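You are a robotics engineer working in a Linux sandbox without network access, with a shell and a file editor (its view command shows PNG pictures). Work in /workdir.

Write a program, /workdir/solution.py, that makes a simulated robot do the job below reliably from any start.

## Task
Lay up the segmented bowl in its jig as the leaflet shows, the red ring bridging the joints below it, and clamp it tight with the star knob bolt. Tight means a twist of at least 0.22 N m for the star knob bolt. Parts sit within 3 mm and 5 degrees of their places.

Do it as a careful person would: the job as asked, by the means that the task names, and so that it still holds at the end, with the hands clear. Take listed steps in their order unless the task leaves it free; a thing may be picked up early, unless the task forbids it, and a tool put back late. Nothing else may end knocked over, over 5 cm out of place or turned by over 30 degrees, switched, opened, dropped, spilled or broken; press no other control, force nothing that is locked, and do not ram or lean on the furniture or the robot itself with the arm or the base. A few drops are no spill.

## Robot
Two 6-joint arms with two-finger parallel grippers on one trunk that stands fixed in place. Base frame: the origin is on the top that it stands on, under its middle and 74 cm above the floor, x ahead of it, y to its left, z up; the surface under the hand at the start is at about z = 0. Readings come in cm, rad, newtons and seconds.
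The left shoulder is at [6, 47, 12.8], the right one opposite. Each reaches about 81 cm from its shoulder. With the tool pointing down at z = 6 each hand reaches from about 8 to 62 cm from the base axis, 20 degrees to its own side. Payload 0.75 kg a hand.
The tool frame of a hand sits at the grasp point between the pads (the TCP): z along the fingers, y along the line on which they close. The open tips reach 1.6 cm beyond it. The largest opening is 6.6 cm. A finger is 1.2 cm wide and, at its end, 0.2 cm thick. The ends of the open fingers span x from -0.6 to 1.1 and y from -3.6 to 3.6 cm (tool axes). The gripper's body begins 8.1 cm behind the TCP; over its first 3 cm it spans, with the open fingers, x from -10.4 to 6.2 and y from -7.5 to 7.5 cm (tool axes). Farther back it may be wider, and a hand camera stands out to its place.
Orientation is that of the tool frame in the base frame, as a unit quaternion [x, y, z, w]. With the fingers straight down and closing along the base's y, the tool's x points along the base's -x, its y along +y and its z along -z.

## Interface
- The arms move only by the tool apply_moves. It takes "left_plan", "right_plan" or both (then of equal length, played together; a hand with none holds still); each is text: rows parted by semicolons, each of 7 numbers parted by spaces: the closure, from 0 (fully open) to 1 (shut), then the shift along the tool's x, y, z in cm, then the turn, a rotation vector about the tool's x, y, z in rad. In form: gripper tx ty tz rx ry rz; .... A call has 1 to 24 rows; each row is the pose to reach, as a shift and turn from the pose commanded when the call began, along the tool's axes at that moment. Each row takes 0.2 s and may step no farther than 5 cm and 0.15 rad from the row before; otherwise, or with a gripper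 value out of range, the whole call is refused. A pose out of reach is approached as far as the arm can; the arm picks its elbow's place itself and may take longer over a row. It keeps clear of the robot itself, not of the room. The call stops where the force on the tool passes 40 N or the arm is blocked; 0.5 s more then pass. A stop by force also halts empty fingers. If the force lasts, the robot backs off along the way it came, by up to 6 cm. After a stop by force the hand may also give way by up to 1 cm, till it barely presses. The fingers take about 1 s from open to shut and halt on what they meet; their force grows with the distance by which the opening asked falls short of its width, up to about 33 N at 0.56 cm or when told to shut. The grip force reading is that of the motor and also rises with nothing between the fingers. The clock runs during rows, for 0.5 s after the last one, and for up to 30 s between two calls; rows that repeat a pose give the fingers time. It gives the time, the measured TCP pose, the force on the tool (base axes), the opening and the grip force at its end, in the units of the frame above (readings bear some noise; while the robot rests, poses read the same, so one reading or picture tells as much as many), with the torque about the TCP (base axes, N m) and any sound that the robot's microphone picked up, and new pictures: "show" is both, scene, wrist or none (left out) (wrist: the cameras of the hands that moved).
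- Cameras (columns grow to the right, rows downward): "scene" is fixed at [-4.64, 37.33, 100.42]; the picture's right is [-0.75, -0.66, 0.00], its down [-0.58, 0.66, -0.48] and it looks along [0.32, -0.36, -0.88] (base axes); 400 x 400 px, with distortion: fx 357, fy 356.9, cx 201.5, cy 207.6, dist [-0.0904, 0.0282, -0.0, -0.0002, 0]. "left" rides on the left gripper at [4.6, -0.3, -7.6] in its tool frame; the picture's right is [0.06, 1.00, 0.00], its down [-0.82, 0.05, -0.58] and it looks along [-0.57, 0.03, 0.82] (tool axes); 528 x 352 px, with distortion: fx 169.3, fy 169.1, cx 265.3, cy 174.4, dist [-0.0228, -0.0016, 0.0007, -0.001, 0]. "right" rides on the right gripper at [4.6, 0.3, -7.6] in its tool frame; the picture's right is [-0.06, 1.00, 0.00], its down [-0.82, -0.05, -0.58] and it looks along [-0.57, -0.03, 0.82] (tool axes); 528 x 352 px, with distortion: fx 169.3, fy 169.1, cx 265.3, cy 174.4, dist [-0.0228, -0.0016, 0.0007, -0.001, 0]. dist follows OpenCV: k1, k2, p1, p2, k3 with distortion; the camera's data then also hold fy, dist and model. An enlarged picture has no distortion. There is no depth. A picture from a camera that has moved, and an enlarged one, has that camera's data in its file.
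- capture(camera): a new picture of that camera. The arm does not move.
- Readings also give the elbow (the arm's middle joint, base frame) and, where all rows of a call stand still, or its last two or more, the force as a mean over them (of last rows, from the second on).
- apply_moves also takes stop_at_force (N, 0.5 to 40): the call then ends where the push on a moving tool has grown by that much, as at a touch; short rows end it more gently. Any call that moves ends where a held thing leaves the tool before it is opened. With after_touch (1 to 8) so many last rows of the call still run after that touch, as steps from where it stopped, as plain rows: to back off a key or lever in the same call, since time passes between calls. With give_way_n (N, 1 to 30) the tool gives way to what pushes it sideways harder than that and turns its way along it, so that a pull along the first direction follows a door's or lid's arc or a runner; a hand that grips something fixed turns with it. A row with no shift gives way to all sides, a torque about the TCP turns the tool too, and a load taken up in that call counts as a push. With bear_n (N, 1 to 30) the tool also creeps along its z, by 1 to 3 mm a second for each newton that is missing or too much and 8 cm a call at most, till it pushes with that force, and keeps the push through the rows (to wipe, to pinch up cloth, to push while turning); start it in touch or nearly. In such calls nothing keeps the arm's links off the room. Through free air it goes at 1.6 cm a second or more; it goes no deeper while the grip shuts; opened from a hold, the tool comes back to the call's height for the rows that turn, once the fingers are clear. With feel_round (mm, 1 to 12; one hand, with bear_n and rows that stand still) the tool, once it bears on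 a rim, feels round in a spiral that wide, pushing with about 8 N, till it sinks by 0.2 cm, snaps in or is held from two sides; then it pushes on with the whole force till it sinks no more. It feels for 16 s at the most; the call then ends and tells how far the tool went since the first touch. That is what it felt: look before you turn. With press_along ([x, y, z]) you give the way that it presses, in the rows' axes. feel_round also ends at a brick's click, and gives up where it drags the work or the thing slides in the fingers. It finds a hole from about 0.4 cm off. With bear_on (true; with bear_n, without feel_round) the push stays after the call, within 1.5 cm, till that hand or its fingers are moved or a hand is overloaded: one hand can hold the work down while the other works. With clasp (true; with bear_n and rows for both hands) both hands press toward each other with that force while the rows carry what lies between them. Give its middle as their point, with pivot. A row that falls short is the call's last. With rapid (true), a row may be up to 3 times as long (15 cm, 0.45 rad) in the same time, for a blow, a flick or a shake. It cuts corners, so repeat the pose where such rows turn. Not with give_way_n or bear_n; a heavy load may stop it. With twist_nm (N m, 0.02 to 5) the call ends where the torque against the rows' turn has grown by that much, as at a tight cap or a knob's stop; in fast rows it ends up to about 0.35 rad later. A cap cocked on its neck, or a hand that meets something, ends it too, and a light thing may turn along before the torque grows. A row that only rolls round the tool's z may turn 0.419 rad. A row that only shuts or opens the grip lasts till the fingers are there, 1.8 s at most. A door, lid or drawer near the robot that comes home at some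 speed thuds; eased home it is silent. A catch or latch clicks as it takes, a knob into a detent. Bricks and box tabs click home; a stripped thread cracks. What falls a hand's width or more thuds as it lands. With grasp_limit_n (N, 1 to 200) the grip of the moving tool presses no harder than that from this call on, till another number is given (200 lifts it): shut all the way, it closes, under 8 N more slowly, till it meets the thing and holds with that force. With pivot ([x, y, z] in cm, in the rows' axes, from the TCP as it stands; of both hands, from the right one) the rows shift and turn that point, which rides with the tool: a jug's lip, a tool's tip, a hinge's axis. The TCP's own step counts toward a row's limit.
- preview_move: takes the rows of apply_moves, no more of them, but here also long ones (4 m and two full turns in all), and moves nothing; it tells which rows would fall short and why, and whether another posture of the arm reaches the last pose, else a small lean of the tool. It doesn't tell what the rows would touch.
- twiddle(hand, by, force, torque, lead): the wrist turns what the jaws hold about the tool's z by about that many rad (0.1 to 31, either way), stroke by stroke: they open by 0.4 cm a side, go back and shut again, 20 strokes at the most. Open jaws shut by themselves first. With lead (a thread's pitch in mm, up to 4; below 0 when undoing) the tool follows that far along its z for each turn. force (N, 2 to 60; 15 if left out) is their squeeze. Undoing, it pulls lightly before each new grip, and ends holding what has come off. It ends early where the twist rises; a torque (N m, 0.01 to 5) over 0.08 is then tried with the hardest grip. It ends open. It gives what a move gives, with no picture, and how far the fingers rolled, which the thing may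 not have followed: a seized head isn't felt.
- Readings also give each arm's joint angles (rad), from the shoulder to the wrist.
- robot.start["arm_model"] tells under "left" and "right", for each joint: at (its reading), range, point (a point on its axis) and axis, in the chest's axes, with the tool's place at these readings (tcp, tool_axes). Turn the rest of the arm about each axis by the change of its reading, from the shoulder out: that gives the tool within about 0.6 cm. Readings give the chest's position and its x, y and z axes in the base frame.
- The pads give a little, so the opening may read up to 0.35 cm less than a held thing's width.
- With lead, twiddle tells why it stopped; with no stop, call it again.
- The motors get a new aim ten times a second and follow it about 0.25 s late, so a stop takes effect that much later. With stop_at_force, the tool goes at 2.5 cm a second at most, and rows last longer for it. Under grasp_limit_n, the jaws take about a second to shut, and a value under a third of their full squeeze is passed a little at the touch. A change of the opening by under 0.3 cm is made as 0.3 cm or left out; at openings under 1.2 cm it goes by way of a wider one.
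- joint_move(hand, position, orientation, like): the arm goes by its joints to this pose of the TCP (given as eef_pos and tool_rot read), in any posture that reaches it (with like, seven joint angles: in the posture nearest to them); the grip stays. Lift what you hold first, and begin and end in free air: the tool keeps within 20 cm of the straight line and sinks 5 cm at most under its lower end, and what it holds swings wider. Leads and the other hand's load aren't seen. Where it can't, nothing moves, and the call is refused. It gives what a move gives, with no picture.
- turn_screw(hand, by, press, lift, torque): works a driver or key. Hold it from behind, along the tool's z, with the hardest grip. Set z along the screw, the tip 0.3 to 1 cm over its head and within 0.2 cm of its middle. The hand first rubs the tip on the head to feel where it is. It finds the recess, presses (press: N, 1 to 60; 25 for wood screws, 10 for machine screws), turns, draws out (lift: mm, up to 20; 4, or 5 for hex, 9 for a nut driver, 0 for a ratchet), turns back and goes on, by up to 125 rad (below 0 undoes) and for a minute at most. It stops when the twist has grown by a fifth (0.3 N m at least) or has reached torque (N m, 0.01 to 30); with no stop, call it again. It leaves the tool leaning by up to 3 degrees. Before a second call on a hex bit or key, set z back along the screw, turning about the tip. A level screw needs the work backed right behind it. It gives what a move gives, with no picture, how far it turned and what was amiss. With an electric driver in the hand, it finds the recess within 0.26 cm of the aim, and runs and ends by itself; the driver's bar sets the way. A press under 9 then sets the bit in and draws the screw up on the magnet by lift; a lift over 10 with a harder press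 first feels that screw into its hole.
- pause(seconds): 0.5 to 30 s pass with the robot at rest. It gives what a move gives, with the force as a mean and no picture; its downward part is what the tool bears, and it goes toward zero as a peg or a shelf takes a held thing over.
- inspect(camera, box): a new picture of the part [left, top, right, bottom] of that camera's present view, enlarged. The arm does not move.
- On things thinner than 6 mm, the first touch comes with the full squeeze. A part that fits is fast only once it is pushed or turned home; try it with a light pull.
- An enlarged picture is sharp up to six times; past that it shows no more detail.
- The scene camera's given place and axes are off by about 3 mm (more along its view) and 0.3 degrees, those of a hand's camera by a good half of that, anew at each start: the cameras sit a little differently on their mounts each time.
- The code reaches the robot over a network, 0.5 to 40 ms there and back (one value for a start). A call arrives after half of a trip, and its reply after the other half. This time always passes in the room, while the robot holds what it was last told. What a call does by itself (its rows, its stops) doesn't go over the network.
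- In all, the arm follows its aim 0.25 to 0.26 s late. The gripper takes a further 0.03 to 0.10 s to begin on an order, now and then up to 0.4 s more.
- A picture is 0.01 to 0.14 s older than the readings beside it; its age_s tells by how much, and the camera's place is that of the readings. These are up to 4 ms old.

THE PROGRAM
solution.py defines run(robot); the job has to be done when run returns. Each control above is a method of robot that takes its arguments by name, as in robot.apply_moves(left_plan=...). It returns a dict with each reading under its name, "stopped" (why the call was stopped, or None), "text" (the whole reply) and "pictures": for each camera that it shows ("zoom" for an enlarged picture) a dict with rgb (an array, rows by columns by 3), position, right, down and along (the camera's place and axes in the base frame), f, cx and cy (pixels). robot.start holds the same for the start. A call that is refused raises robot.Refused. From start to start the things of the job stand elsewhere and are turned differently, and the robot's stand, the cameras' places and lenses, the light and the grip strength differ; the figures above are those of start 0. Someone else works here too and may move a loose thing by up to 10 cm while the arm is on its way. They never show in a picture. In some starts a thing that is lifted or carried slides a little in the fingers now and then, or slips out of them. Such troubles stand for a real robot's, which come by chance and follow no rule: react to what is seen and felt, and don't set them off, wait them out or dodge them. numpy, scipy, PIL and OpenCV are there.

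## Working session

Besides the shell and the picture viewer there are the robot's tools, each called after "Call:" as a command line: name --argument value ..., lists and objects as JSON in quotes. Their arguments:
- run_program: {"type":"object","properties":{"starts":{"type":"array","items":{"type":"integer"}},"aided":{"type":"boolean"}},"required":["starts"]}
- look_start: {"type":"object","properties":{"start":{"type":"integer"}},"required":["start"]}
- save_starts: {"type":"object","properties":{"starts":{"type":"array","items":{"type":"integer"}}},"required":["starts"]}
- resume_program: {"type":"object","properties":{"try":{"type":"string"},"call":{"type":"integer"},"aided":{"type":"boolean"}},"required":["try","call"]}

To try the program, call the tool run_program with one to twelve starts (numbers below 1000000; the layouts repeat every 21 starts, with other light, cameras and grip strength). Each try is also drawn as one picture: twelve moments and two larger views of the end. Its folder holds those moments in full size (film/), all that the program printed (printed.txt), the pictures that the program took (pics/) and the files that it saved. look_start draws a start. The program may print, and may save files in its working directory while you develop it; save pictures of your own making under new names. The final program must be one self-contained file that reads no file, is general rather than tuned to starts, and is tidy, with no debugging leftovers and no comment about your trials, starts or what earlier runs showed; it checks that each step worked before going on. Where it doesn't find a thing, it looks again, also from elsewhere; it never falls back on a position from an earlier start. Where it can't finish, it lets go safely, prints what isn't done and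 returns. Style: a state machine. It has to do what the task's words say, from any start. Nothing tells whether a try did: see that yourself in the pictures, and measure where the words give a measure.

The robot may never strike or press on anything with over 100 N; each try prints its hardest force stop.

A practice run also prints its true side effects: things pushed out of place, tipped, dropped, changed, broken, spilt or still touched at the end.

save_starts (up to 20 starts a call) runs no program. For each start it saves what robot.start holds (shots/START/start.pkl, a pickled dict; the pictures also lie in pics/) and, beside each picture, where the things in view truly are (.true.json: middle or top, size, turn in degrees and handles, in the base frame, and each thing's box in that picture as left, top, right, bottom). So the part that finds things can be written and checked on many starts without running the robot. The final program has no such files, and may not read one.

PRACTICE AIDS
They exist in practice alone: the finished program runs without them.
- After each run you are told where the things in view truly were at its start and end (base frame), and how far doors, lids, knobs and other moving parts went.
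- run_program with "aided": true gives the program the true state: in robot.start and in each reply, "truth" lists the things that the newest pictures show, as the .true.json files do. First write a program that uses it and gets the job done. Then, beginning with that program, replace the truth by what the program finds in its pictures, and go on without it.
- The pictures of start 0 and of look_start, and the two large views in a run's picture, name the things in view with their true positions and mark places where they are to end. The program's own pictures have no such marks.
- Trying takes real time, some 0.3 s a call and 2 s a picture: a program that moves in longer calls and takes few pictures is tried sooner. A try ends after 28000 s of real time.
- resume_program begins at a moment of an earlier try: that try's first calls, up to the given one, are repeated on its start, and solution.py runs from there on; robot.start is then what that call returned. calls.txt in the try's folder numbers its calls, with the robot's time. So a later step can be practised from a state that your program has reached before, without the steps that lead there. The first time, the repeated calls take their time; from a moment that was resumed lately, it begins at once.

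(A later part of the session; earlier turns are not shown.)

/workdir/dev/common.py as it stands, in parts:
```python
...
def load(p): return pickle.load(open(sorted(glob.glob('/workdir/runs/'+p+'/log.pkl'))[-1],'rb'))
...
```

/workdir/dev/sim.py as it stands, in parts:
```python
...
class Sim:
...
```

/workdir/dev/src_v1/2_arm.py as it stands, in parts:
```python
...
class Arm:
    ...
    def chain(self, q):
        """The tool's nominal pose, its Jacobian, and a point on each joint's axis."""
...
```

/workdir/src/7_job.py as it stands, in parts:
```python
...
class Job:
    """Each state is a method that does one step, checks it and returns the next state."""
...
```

View /workdir/v/a.png

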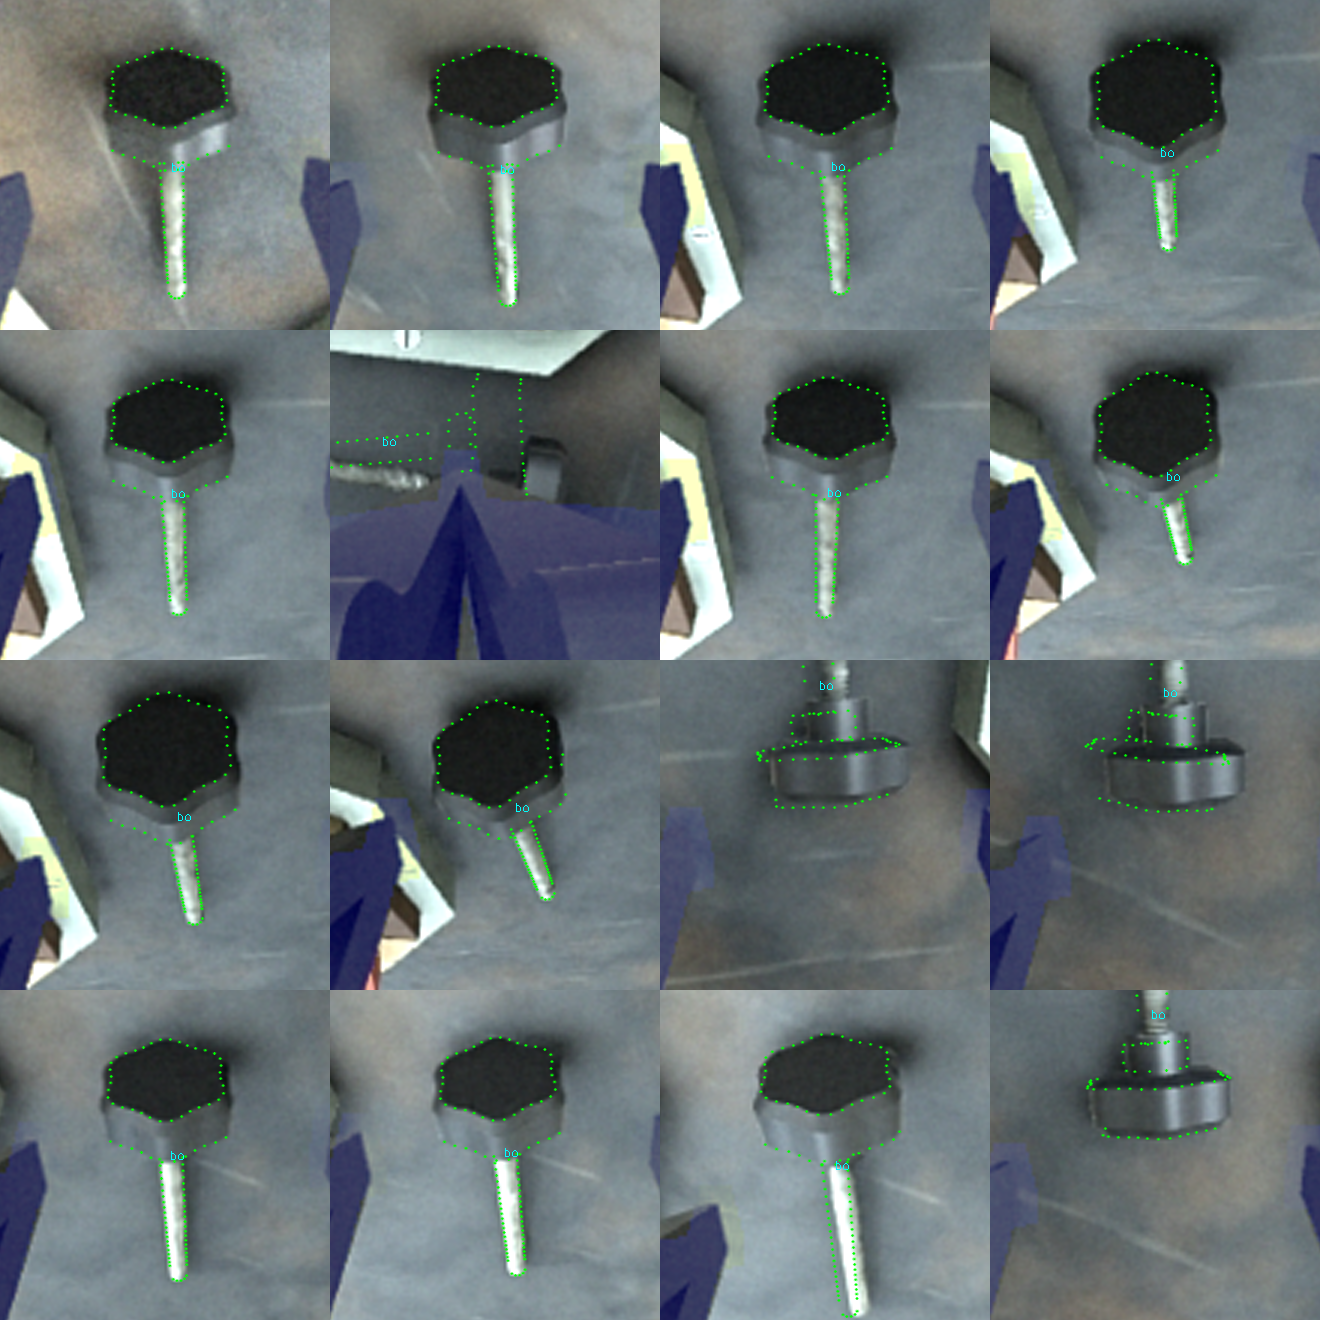

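```bash
cd /workdir/dev && cat > t60.py <<'E'
from common import *
from sim import Sim
J=Job(Sim(0)); A={a.name:a for a in J.arms}
np.set_printoptions(formatter={'float':lambda x:f'{x:5.2f}'})
for r in ('015','025','030','031'):
  rec=pickle.load(open(f'/tmp/rec_{r}.pkl','rb'))
  for gain in (0,.05,.1,.2,.3):
    D={h:np.zeros((2,6)) for h in A}; E=[]; C=[]
    for x in rec:
        a=A[x['arm']]; T,Jc,_=a.chain(x['goal'])
        if T[2,3]<3.9: continue
        d=x['dir']; used=np.where(d>0,*x['drag'])*(d!=0); m=x['goal']-x['q']
        if abs(m).max()>.03: continue
        e=m+used-np.where(d>0,*D[x['arm']])*(d!=0); E.append(e); C.append(Jc@e)
        D[x['arm']]+=gain*np.clip(e,-.006,.006)*[d>0,d<0]
    print(r,gain,np.sqrt(np.mean(np.square(E),0))*1e3,np.sqrt(np.mean(np.square(C),0))[:3]*10, D['left'][0]*1e3 if gain==.05 else '',D['left'][1]*1e3 if gain==.05 else '')
E
python t60.py
```

```text
015 0 [ 1.92  3.66  5.16  2.46  4.18  3.26] [ 0.67  0.75  1.41]  
015 0.05 [ 1.87  3.19  4.97  2.39  4.02  3.16] [ 0.60  0.70  1.22] [ 0.18 -1.68 -0.88 -0.75 -0.11  0.07] [-0.91 -2.21  1.48 -0.00  0.40 -1.18]
015 0.1 [ 1.87  3.11  4.99  2.36  3.99  3.16] [ 0.60  0.70  1.20]  
015 0.2 [ 1.89  3.08  5.08  2.36  4.01  3.20] [ 0.62  0.71  1.22]  
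015 0.3 [ 1.92  3.11  5.18  2.39  4.08  3.26] [ 0.64  0.73  1.27]  
025 0 [ 2.67  3.38  3.27  3.14  3.09  5.18] [ 0.81  0.77  0.84]  
025 0.05 [ 2.53  3.40  3.17  2.92  2.83  4.64] [ 0.69  0.63  0.85] [-1.19 -0.25  1.03 -1.15 -2.40  0.18] [-1.32 -0.98 -0.94 -2.37 -0.53 -3.97]
025 0.1 [ 2.53  3.44  3.18  2.95  2.81  4.65] [ 0.69  0.64  0.87]  
025 0.2 [ 2.57  3.53  3.23  3.04  2.86  4.74] [ 0.71  0.65  0.90]  
025 0.3 [ 2.63  3.62  3.29  3.12  2.95  4.85] [ 0.73  0.67  0.95]  
030 0 [ 2.76  3.40  6.14  2.89  4.09  4.23] [ 1.09  0.98  1.38]  
030 0.05 [ 2.72  3.25  5.85  2.54  4.03  4.03] [ 0.94  0.93  1.32] [ 0.73 -0.59  4.09 -2.90 -1.00 -2.40] [ 0.26 -1.61  1.13 -1.88 -0.53 -2.29]
030 0.1 [ 2.68  3.25  5.65  2.50  3.98  4.00] [ 0.93  0.91  1.26]  
030 0.2 [ 2.69  3.28  5.41  2.49  3.96  4.02] [ 0.93  0.91  1.20]  
030 0.3 [ 2.75  3.32  5.31  2.52  4.00  4.09] [ 0.93  0.93  1.20]  
031 0 [ 1.83  4.06  5.25  2.88  4.51  3.84] [ 0.77  0.73  1.42]  
031 0.05 [ 1.82  3.67  5.01  2.65  4.28  3.54] [ 0.76  0.72  1.34] [ 0.31 -1.40  0.83  0.59  0.28  0.84] [-0.39 -0.73 -0.63  0.55 -0.98 -0.47]
031 0.1 [ 1.83  3.66  5.01  2.61  4.27  3.51] [ 0.77  0.73  1.35]  
031 0.2 [ 1.86  3.70  5.06  2.60  4.33  3.52] [ 0.79  0.75  1.37]  
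031 0.3 [ 1.90  3.76  5.13  2.61  4.40  3.56] [ 0.82  0.77  1.41]  
```

```bash
cd /workdir; wc -l src/*.py; cat build.sh; cat dev/ed.py
```

```text
   110 src/1_geometry.py
   285 src/2_arm.py
   184 src/3_shapes.py
   303 src/4_vision.py
   321 src/5_world.py
   340 src/6_planner.py
   461 src/7_job.py
  2004 total
#!/bin/bash
# build.sh files... -> solution.py
cd /workdir; cat "$@" > solution.py; python -c "import ast;ast.parse(open('solution.py').read())" && wc -l solution.py
def sub(path, a, b):
    path='/workdir/src/'+[f for f in __import__('os').listdir('/workdir/src') if f.startswith(str(path))][0]
    s=open(path).read(); assert s.count(a)==1,(path,a,s.count(a)); open(path,'w').write(s.replace(a,b))
```

```bash
cd /workdir; cat src/1_geometry.py src/2_arm.py src/3_shapes.py
```

```text
"""Lays up the segmented bowl in its jig and clamps it with the star knob bolt.

The job is a state machine (class Job). Lengths are in cm and angles in rad. A pose is a 4 x 4 matrix
in the base frame; a small motion is a shift and a rotation vector, six numbers in base axes.
"""
import contextlib
import itertools
from collections import Counter, namedtuple

import cv2
import numpy as np
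from numpy.linalg import inv, norm
from scipy.linalg import block_diag
from scipy.ndimage import gaussian_filter
from scipy.optimize import linear_sum_assignment
from scipy.spatial import ConvexHull
from scipy.spatial.distance import cdist
from scipy.spatial.transform import Rotation

# ---------------------------------------------------------------------------------------- geometry

X, Y, Z = np.eye(3)
DEG = np.pi / 180
EIGHTH = np.pi / 4


def rot(vector):
    return cv2.Rodrigues(np.asarray(vector, float))[0]


def rotvec(matrix):
    return Rotation.from_matrix(matrix).as_rotvec()


def pose(axes, place=(0, 0, 0)):
    result = np.eye(4)
    result[:3, :3], result[:3, 3] = axes, place
    return result


def shift(x=0.0, y=0.0, z=0.0):
    return pose(np.eye(3), (x, y, z))


def turn(vector):
    return pose(rot(vector))


def level(x, y, z, yaw):
    return pose(rot(Z * yaw), (x, y, z))


def yaw_of(frame):
    return np.arctan2(frame[1, 0], frame[0, 0])


def wrap(angle, period=2 * np.pi):
    return (angle + period / 2) % period - period / 2


def apply(frame, points):
    return np.asarray(points) @ frame[:3, :3].T + frame[:3, 3]


def difference(goal, start):
    """The small motion that takes start to goal."""
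    return np.r_[goal[:3, 3] - start[:3, 3], rotvec(goal[:3, :3] @ start[:3, :3].T)]


def nudge(frame, motion):
    return pose(rot(motion[3:]) @ frame[:3, :3], frame[:3, 3] + motion[:3])


def lever(offset):
    """Carries a small motion over to a point that lies at this offset on the same body."""
    result = np.eye(6)
    result[:3, 3:] = np.cross(np.eye(3), offset).T
    return result


def spread(*deviations):
    """The covariance of a small motion."""
    return np.diag(np.square(deviations) + 1e-10)


def unit(vectors):
    return vectors / np.maximum(norm(vectors, axis=-1, keepdims=True), 1e-9)


def polygon(radius, corners, phase=0.0):
    angles = phase + 2 * np.pi * np.arange(corners) / corners
    return radius * np.c_[np.cos(angles), np.sin(angles)]


def extrude(outline, low, high):
    return np.array([(x, y, z) for z in (low, high) for x, y in outline])


def hull(points):
    """The planes (normal, offset) that bound these points, as rows."""
    return np.unique(ConvexHull(points).equations.round(6), axis=0)


def outside(planes, points):
    """How far each point lies outside a hull at least; below zero, it lies inside."""
    return (points @ planes[:, :3].T + planes[:, 3]).max(axis=-1)


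DOWN = pose(np.diag([-1.0, 1.0, -1.0]))


# --------------------------------------------------------------------------------------------- arms

UPPER_ARM, ELBOW_BEND, FOREARM, HAND = 30.587, 0.1959, 30.0, 19.975
JOINTS = [0, 1, 3, 4, 5, 6]
FLANGE = np.array([[0.0, 0.0, 1.0], [0.0, 1.0, 0.0], [-1.0, 0.0, 0.0]])
FULL_OPENING = 6.6
ROW_STEP, ROW_TURN, ROW_ROLL, ROWS = 4.0, 0.135, 0.4, 24

# Spread of what the motors do not tell: joint offsets, joint gains, sag, link lengths, the place of
# the arm's foot and the seat of the hand. RIPPLE is what is left over at any one posture.
ERROR_SPREAD = np.r_[[0.02] * 3, [0.035] * 3, [0.006] * 6, [0.004] * 3, [0.1] * 2,
                     1.0, 1.0, 0.3, 0.003, 0.003, [0.12] * 3, [0.005] * 3]
RIPPLE = np.r_[[0.08] * 3, [0.0025] * 3]


class Trouble(Exception):
    """A step did not work."""


class Stopped(Trouble):
    """A move ended early."""


class Link:
    """Passes calls on to the robot and keeps the newest readings."""

    def __init__(self, robot):
        self.robot, self.readings = robot, robot.start

    def call(self, name, **arguments):
        try:
            reply = getattr(self.robot, name)(**arguments)
        except self.robot.Refused as refusal:
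            raise Trouble(f"{name} was refused: {refusal}") from refusal
        if "left_eef_pos" in reply:
            self.readings = reply
        return reply


class Arm:
    """One arm. Poses are true ones: the arm learns from its camera how far its motors are off."""

    def __init__(self, link, name):
        self.link, self.name = link, name
        self.side = -1 if name == "left" else 1
        self.signs = np.array([self.side, 1, 1, self.side, 1, self.side])
        model = link.readings["arm_model"][name]
        self.shoulder = np.add(model["point"][1], link.readings["chest position"])
        self.limits = np.array(model["range"])[JOINTS]
        self.mount = inv(self.read_pose()) @ camera_pose(link.readings["pictures"][name])
        self.errors, self.doubt = np.zeros(len(ERROR_SPREAD)), np.diag(ERROR_SPREAD ** 2)
        self.ripple = np.zeros(6)
        self.command, self.in_step = self.joints(), False
        self.drag = np.zeros((2, 6))
        self.opening = FULL_OPENING

    # Readings

    def reading(self, key):
        return self.link.readings[f"{self.name}_{key}"]

    def width(self):
        return self.reading("grip_width")

    def read_pose(self):
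        return pose(Rotation.from_quat(self.reading("tool_rot")).as_matrix(), self.reading("eef_pos"))

    def joints(self):
        """The motors' angles, refined by the finer reading of the tool's pose."""
        coarse = np.array(self.reading("joint angles"))[JOINTS] * self.signs
        tool, jacobian, _ = self.chain(coarse)
        weight = np.r_[[0.07] * 3, [1.0] * 3]
        system = np.vstack([jacobian * weight[:, None], np.eye(6)])
        misfit = np.r_[difference(self.read_pose(), tool) * weight, np.zeros(6)]
        return coarse + np.linalg.lstsq(system, misfit, rcond=None)[0]

    def tool(self):
        return self.forward(self.joints())[0]

    # Kinematics

    def chain(self, q):
        """The tool's nominal pose, its Jacobian, and a point on each joint's axis."""
        waist = rot(Z * q[0])
        fore = waist @ rot(Y * (q[1] + q[2] - np.pi / 2))
        rolled = fore @ rot(X * q[3])
        hand = rolled @ rot(Y * q[4]) @ rot(X * q[5])
        elbow = self.shoulder + waist @ rot(Y * (q[1] + ELBOW_BEND)) @ Z * UPPER_ARM
        wrist = elbow + fore[:, 0] * FOREARM
        tool = pose(hand @ FLANGE, wrist + hand[:, 0] * HAND)
        axes = np.array([Z, waist[:, 1], waist[:, 1], fore[:, 0], rolled[:, 1], hand[:, 0]])
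        points = np.array([self.shoulder, self.shoulder, elbow, wrist, wrist, wrist])
        return tool, np.vstack([np.cross(axes, tool[:3, 3] - points).T, axes.T]), points

    def solve(self, tool):
        """Nominal joint angles for a pose (elbow up, wrist bent down), or None beyond reach."""
        wrist = tool[:3, 3] - HAND * tool[:3, 2] - self.shoulder
        span = norm(wrist)
        if not 15 < span < UPPER_ARM + FOREARM - 0.2:
            return None
        at_shoulder = np.arccos((UPPER_ARM ** 2 + span ** 2 - FOREARM ** 2) / (2 * UPPER_ARM * span))
        at_elbow = np.arccos((span ** 2 - UPPER_ARM ** 2 - FOREARM ** 2) / (2 * UPPER_ARM * FOREARM))
        waist = np.arctan2(wrist[1], wrist[0])
        shoulder = np.arccos(wrist[2] / span) - at_shoulder - ELBOW_BEND
        elbow = at_elbow + ELBOW_BEND
        rest = (rot(Z * waist) @ rot(Y * (shoulder + elbow - np.pi / 2))).T @ tool[:3, :3] @ FLANGE.T
        return np.array([waist, shoulder, elbow, np.arctan2(rest[1, 0], -rest[2, 0]),
                         np.arccos(np.clip(rest[0, 0], -1, 1)), np.arctan2(rest[0, 1], rest[0, 2])])

    def loads(self, q):
        """The lever of the hand's weight about each joint."""
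        tool, jacobian, _ = self.chain(q)
        return (lever(-10 * tool[:3, 2]) @ jacobian)[2]

    def forward(self, q):
        """The true pose at these motor angles, and how it depends on each of the arm's errors."""
        tool, jacobian, points = self.chain(q + self.errors[:6])
        links = np.c_[unit(points[2:4] - points[1:3]), np.zeros((2, 3))].T
        effect = np.hstack([jacobian, jacobian * (q - [0.7 * self.side, 0.4, 1, 0, 1.6, 0]),
                            (jacobian * (self.loads(q) - [0, -42, -28, 0, 0, 0]) / 10)[:, [1, 2, 4]], links,
                            lever(tool[:3, 3] - self.shoulder)[:, :5], np.kron(np.eye(2), tool[:3, :3])])
        return nudge(tool, effect[:, 6:] @ self.errors[6:] + self.ripple), effect

    def inverse(self, goal):
        """The motor angles that truly bring the tool to this pose."""
        q = self.solve(goal)
        if q is None:
            raise Trouble(f"the {self.name} arm cannot reach the pose")
        q = q - self.errors[:6]
        for _ in range(4):
            tool, effect = self.forward(q)
            q = q + np.clip(np.linalg.solve(effect[:, :6], difference(goal, tool)), -0.1, 0.1)
        return q

    # Calibration

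    def camera(self):
        """Where the camera should be, and the covariance of that."""
        self.ripple = np.zeros(6)
        tool, effect = self.forward(self.joints())
        camera = tool @ self.mount
        carry = lever(camera[:3, 3] - tool[:3, 3])
        return camera, carry @ (effect @ self.doubt @ effect.T + np.diag(RIPPLE ** 2)) @ carry.T

    def learn(self, camera, covariance):
        """Takes in where a picture showed the camera to be (a Kalman update)."""
        q, seen = self.joints(), camera @ inv(self.mount)
        self.ripple = np.zeros(6)
        tool, effect = self.forward(q)
        carry = lever(seen[:3, 3] - camera[:3, 3])
        expected = effect @ self.doubt @ effect.T + np.diag(RIPPLE ** 2)
        gain = self.doubt @ effect.T @ inv(expected)
        self.errors = self.errors + gain @ difference(seen, tool)
        self.doubt = self.doubt - gain @ (expected - carry @ covariance @ carry.T) @ gain.T
        self.ripple = difference(seen, self.forward(q)[0])

    def remount(self, mount):
        """Takes a better seat of the camera on the hand, and leaves the camera where it is."""
        self.errors[-6:] += difference(self.mount @ inv(mount), np.eye(4))
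        self.mount = mount

    # Motion

    def lead(self, q, direction):
        """How far the command must lie from the wanted angles to overcome weight and friction."""
        loads = self.loads(q)
        friction = [2.4, 1.2, 7.0, 2.4, 3.2, 2.1] + np.abs(loads) * [0, 0.25, 0, 0.2, 0.2, 0]
        weight = loads * [0, 0.38, 0.29, 0.3, 0.3, 0]
        return (weight + direction * friction) / 1000 + np.where(direction > 0, *self.drag)

    def steps(self, start, goal, stretch=1.0):
        """Joint angles from start to goal, each a row's step from the last."""
        travel = np.abs(goal - start) @ [58, 58, 48, 20, 20, 0]
        samples = [self.chain(q)[0] for q in np.linspace(start, goal, 2 + int(travel / 12))]
        moves = np.array([difference(b, a) for a, b in zip(samples, samples[1:])])
        rows = max(norm(moves[:, :3], axis=1).max() / ROW_STEP, norm(moves[:, 3:], axis=1).max() / ROW_TURN)
        return list(np.linspace(start, goal, 1 + max(1, int(np.ceil(rows * len(moves) / stretch))))[1:])

    def rows(self, path):
        """The text of rows that lead through these commanded angles."""
        origin = inv(self.chain(self.command)[0])
        moves = [origin @ self.chain(q)[0] for q in path]
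        closure = 1 - self.opening / FULL_OPENING
        return ";".join(" ".join(f"{v:.5f}" for v in np.r_[closure, m[:3, 3], rotvec(m[:3, :3])]) for m in moves)

    def send(self, commands, **options):
        for first in range(0, len(commands), ROWS):
            part = commands[first:first + ROWS]
            reply = self.link.call("apply_moves", **{f"{self.name}_plan": self.rows(part)}, **options)
            self.command = part[-1]
            fault = reply["stopped"] or next((f"{k}: {reply[k]}" for k in reply if "out of reach" in k), None)
            if fault:
                self.lose_step()
                raise Stopped(f"the {self.name} arm stopped ({fault})")

    def follow(self, path, **options):
        """Drives the motors through these angles, and returns how each of them moved last."""
        here = self.joints()
        targets = []
        for goal in path:
            targets += self.steps(targets[-1] if targets else here, goal)
        commands, direction = [self.command], np.zeros(6)
        for target in ease([here] + targets):
            moving = np.abs(target - here) > np.where(direction * (target - here) > 0, 0, 0.0005)
            direction = np.where(moving, np.sign(target - here), direction)
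            here = np.where(moving, target, here)
            command = np.where(moving, target + self.lead(target, direction), commands[-1])
            commands += self.steps(commands[-1], command, 1.08)
        self.send(commands[1:], **options)
        return direction

    def arrive(self, path):
        """Follows a path that ends in free air, and learns from the miss how the joints drag."""
        direction = self.follow(path)
        miss = path[-1] - self.joints()
        if np.abs(miss).max() > 0.05:
            raise Trouble(f"something holds the {self.name} arm back")
        self.drag += 0.3 * np.clip(miss, -0.006, 0.006) * [direction > 0, direction < 0]

    def line(self, *goals):
        """Joint angles along straight lines from the tool through these poses."""
        path, here = [], self.tool()
        for goal in goals:
            motion = difference(goal, here)
            count = int(np.ceil(max(norm(motion[:3]) / 2.5, norm(motion[3:]) / 0.1, 1e-6)))
            path += [self.inverse(nudge(here, motion * (i + 1) / count)) for i in range(count)]
            here = goal
        return path

    def settle(self, goal, tolerance, point=(0, 0, 0)):
        """Goes straight to a pose in free air and corrects till this point of the tool is there."""
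        for _ in range(5):
            self.arrive(self.line(goal))
            tool = self.tool()
            miss = norm(apply(goal, point) - apply(tool, point))
            if miss < tolerance and norm(difference(goal, tool)[3:]) < tolerance / 5:
                return
        if miss > 3 * tolerance:
            raise Trouble(f"the {self.name} arm does not come to rest where it should")

    def roll(self, angle, **options):
        """Turns the last joint alone to this angle, and tells whether it got there."""
        rows = 1 + int(abs(angle - self.command[5]) / ROW_ROLL)
        try:
            self.send(list(np.linspace(self.command, np.r_[self.command[:5], angle], rows + 1)[1:]), **options)
        except Stopped:
            return False
        return True

    def roll_centre(self):
        """The point of the tool that stays in place while the hand rolls."""
        q = self.joints()
        return (inv(self.forward(q)[0]) @ self.forward(q + np.eye(6)[5] * np.pi)[0])[:3, 3] / 2

    def set_opening(self, opening, **options):
        """Moves the fingers alone, and returns the width between them."""
        self.opening = opening
        self.send([self.command], **options)
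        return self.width()

    def lose_step(self):
        """Notes that the robot has set the commanded pose to the measured one."""
        self.command, self.in_step = self.joints(), False

    def fall_in_step(self):
        """Sets the commanded pose outright, in free air, so that it is known exactly again."""
        tool = self.chain(self.command)[0]
        self.link.call("joint_move", hand=self.name, position=tool[:3, 3].tolist(),
                       orientation=Rotation.from_matrix(tool[:3, :3]).as_quat().tolist(),
                       like=np.insert(self.command * self.signs, 2, 0).tolist())
        self.in_step = True


def ease(path):
    """Retimes a path so that it slows down toward its end."""
    left = np.r_[0, 0.06, 0.24, 0.6, 1.2, np.arange(2, len(path))]
    times = len(path) - 1 - left[left < len(path) - 1][::-1]
    return np.array([np.interp(times, np.arange(len(path)), angles) for angles in np.transpose(path)]).T


def camera_pose(picture):
    axes = np.array([picture["right"], picture["down"], picture["along"]]).T
    return pose(Rotation.from_matrix(axes).as_matrix(), picture["position"])


# ------------------------------------------------------------------------------------------- shapes

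# Heights in the jig, from the table up.
FLOOR, RIM, RING, FOOT, SPACER = 1.6, 2.2, 2.0, 2.8, 1.6
RIM_APOTHEM = 8.67
BIG_WIDTH, BIG_LENGTH, RED_WIDTH, RED_LENGTH = 3.4, 7.06, 3.2, 6.14
SHANK, HUB, KNOB = 9.33, 0.67, 1.6
TIP = SHANK + HUB + KNOB / 2
STACK = FLOOR + 2 * RING + FOOT + SPACER
CLAMPED = STACK + HUB + KNOB / 2


class Shape:
    """A thing's solid pieces, and points along the edges that a camera can see on it.

    Each edge point has a direction and the normals of the two faces that meet there. A point with a
    radius stands for the outline of a rod, and one marked as a line for a drawn line.
    """

    def __init__(self):
        self.samples, self.solids = np.zeros((0, 14)), []
        self.corners, self.skin = np.zeros((0, 3)), np.zeros((0, 3))

    def edge(self, start, end, face, other_face, radius=0.0, line=False):
        start, end = np.array(start, float), np.array(end, float)
        count = max(1, round(norm(end - start) / 0.4))
        places = start + np.outer(0.07 + 0.86 * (np.arange(count) + 0.5) / count, end - start)
        rest = np.tile(np.r_[unit(end - start), face, other_face, radius, line], (count, 1))
        self.samples = np.vstack([self.samples, np.c_[places, rest]])
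        return self

    def loop(self, outline, z, face=None, hollow=False):
        """The edge round a level outline, where its wall meets a face or stands on something."""
        for start, end in zip(outline, np.roll(outline, -1, axis=0)):
            wall = np.cross(np.r_[unit(end - start), 0], Z) * (-1 if hollow else 1)
            self.edge(np.r_[start, z], np.r_[end, z], wall, wall if face is None else face)
        return self

    def solid(self, points):
        self.solids.append((np.array(points, float), hull(points)))
        self.corners = np.vstack([self.corners, points])
        return self

    def prism(self, outline, low, high):
        walls = np.cross(np.c_[unit(np.roll(outline, -1, axis=0) - outline), np.zeros(len(outline))], Z)
        for corner, wall, last_wall in zip(outline, walls, np.roll(walls, 1, axis=0)):
            self.edge(np.r_[corner, low], np.r_[corner, high], wall, last_wall)
        return self.loop(outline, high, Z).loop(outline, low, -Z).solid(extrude(outline, low, high))

    def cylinder(self, radius, low, high, bottom=-Z, top=Z):
        outline = polygon(radius * 1.003, 12 * int(np.clip(radius * 1.2, 1, 6)))
        for side in (-radius, radius):
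            self.edge(Z * low, Z * high, Z, Z, radius=side)
        return self.loop(outline, high, top).loop(outline, low, bottom).solid(extrude(polygon(radius, 16), low, high))

    def hole(self, radius, z):
        return self.loop(polygon(radius * 1.03, 12), z, Z, hollow=True)

    def filling(self):
        """Some points spread through the thing's bulk."""
        points = np.random.default_rng(0).uniform(self.corners.min(axis=0), self.corners.max(axis=0), (2000, 3))
        return points[np.min([outside(planes, points) for _, planes in self.solids], axis=0) < 0][:90]

    def coloured_at(self, outline, z):
        """Sets the points at which the thing's colour is read."""
        self.skin = np.c_[outline, np.full(len(outline), z)]
        return self


def segment_shape(width, length):
    inner = length / 2 - width * np.tan(EIGHTH / 2)
    outline = np.array([(width, -length), (width, length), (-width, 2 * inner), (-width, -2 * inner)]) / 2
    inside = [(x, y) for x in (-0.9, 0, 0.9) for y in np.linspace(-1.5, 1.5, 5)]
    return Shape().prism(outline, -RING / 2, RING / 2).coloured_at(inside, RING / 2)


def bolt_shape(lobes):
    """The star knob bolt. Without lobes, it serves at any turn about its axis."""
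    star = polygon(1, 36) * (1 + lobes * np.cos(np.arange(36) * 60 * DEG))[:, None]
    shape = Shape().solid(extrude(polygon(1.9, 16), -0.5, 0.6)).loop(1.72 * star, KNOB / 2, Z).loop(2.01 * star, -0.5, -Z)
    return shape.cylinder(0.9, SHANK - TIP, -KNOB / 2, top=None).cylinder(0.4, -TIP, SHANK - TIP, top=None)


def jig_shape():
    inner, outer = (polygon(apothem / np.cos(EIGHTH / 2), 8, EIGHTH / 2) for apothem in (RIM_APOTHEM, 10.03))
    shape = Shape().loop(outer, RIM, Z).loop(inner, RIM, Z, hollow=True).hole(0.93, FLOOR)
    for i in range(8):
        shape.solid(extrude([inner[i - 1], inner[i], outer[i - 1], outer[i]], 0, RIM))
        shape.edge(np.r_[inner[i] * 0.34, FLOOR], np.r_[inner[i] * 0.93, FLOOR], Z, Z, line=True)
    return shape.solid(extrude(outer, 0, FLOOR)).coloured_at(polygon(9.4, 24), RIM)


def leaflet_shape():
    """The leaflet leans back on a stand; its origin is the middle of its lower edge."""
    shape = Shape().edge((0, -21, 0), (0, 21, 0), Z, Z).edge((0, -21, 0), (12, -21, 29), -X, -X)
    shape.edge((0, 21, 0), (12, 21, 29), -X, -X)
    return shape.solid([(x, y, z) for x, z in ((0, 0), (12, 29), (20, 0)) for y in (-21, 21)])


SHAPES = {
    "dark": segment_shape(BIG_WIDTH, BIG_LENGTH),
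    "pale": segment_shape(BIG_WIDTH, BIG_LENGTH),
    "red": segment_shape(RED_WIDTH, RED_LENGTH),
    "foot": Shape().cylinder(6, 0, 1.4).cylinder(2.3, 1.4, FOOT).hole(0.5, FOOT).coloured_at(polygon(4.4, 16), 1.4),
    "spacer": Shape().cylinder(1.7, 0, SPACER).hole(0.49, SPACER).coloured_at(polygon(1.1, 12), SPACER),
    "bolt": bolt_shape(0),
    "block": Shape().prism(polygon(2.2 * np.sqrt(2), 4, EIGHTH), 0, 4.5).coloured_at(polygon(1.5, 12), 4.5),
    "jig": jig_shape(),
    "leaflet": leaflet_shape(),
}
STAR_BOLT = bolt_shape(0.081)
SEGMENTS = ("dark", "pale", "red")
WANTED = Counter(dark=4, pale=4, red=8, foot=1, spacer=1, bolt=1, block=1)

# How each kind lies on a level top, and the turn about the upright after which it looks the same.
RESTS = {kind: np.eye(4) for kind in SHAPES}
RESTS.update({kind: shift(z=RING / 2) for kind in SEGMENTS}, bolt=shift(z=1.85) @ turn(-Y * 82.3 * DEG))
PERIODS = {kind: 2 * np.pi for kind in SHAPES}
PERIODS.update(foot=0, spacer=0, block=2 * EIGHTH, jig=EIGHTH)

# Doubts about a thing's pose: a fixed one, one flat on the table, one that lies anyhow, one that was
# just set down, and (in the tool's axes) one between the pads.
FIXED = spread(0, 0, 0, 0, 0, 0)
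LOOSE = spread(0.4, 0.4, 0, 0, 0, 0.08)
ASTRAY = spread(0.4, 0.4, 0.3, 0.15, 0.15, 0.15)
SET_DOWN = spread(0.3, 0.3, 0.05, 0.015, 0.015, 0.05)
GRIPPED = spread(0.4, 0.15, 0.3, 0.025, 0.08, 0.025)


def laid_flat(kind, frame):
    """The nearest pose in which such a thing lies on the table."""
    upright = frame @ inv(RESTS[kind])
    return level(*upright[:2, 3], 0, yaw_of(upright)) @ RESTS[kind]


def finger(opening, side):
    """The corners of one finger in the tool frame."""
    corners = np.array([(0.77, 0, 1.6), (-0.27, 0, 1.6), (0.77, 0.2, 1.6), (-0.27, 0.2, 1.6), (0.89, 0.72, 0.6),
                        (2.35, 0.8, -4.45), (2.25, 3.24, -4.1), (2.15, 3.1, -5.4), (-2.3, 3.1, -5.4),
                        (-3.3, 1.0, -5.2), (-2.1, 0, -5.9), (2.0, 0, -5.9)])
    return (corners + Y * opening / 2) * [1, side, 1]


def fingertip_shape(opening):
    shape = Shape()
    for side in (-1, 1):
        near, far, along_near, along_far = (np.array(
            [(0.772, 0, 1.6), (-0.266, -0.01, 1.6), (0.887, 0.723, 0.6), (-0.971, 0.179, -0.4)])
            + Y * opening / 2) * [1, side, 1]
        for start, end in ((near, far), (near, along_near), (far, along_far)):
            for third in range(3):
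                shape.edge(start + (end - start) * third / 3, start + (end - start) * (third + 1) / 3, -Z, -Z)
    return shape


class Thing:
    """A part or a fixture, where it is, and how surely it was recognised (its merit)."""

    def __init__(self, kind, frame, doubt=LOOSE, shape=None):
        self.kind, self.pose, self.doubt = kind, frame, doubt
        self.shape, self.merit = shape or SHAPES[kind], 1.0
        self.slot, self.in_hand = None, None

    @property
    def place(self):
        return self.pose[:3, 3]

    @property
    def astray(self):
        return self.doubt is ASTRAY

    def corners(self):
        return apply(self.pose, self.shape.corners)

    def surface(self):
        """Points along the thing's edges, and on the faces just below them."""
        edges = apply(self.pose, np.vstack([self.shape.samples[:, :3], self.shape.corners]))
        return np.vstack([edges - Z * depth for depth in (0, 0.35, 0.7)])

    def solids(self):
        back = inv(self.pose)
        return [planes @ back for _, planes in self.shape.solids]
```

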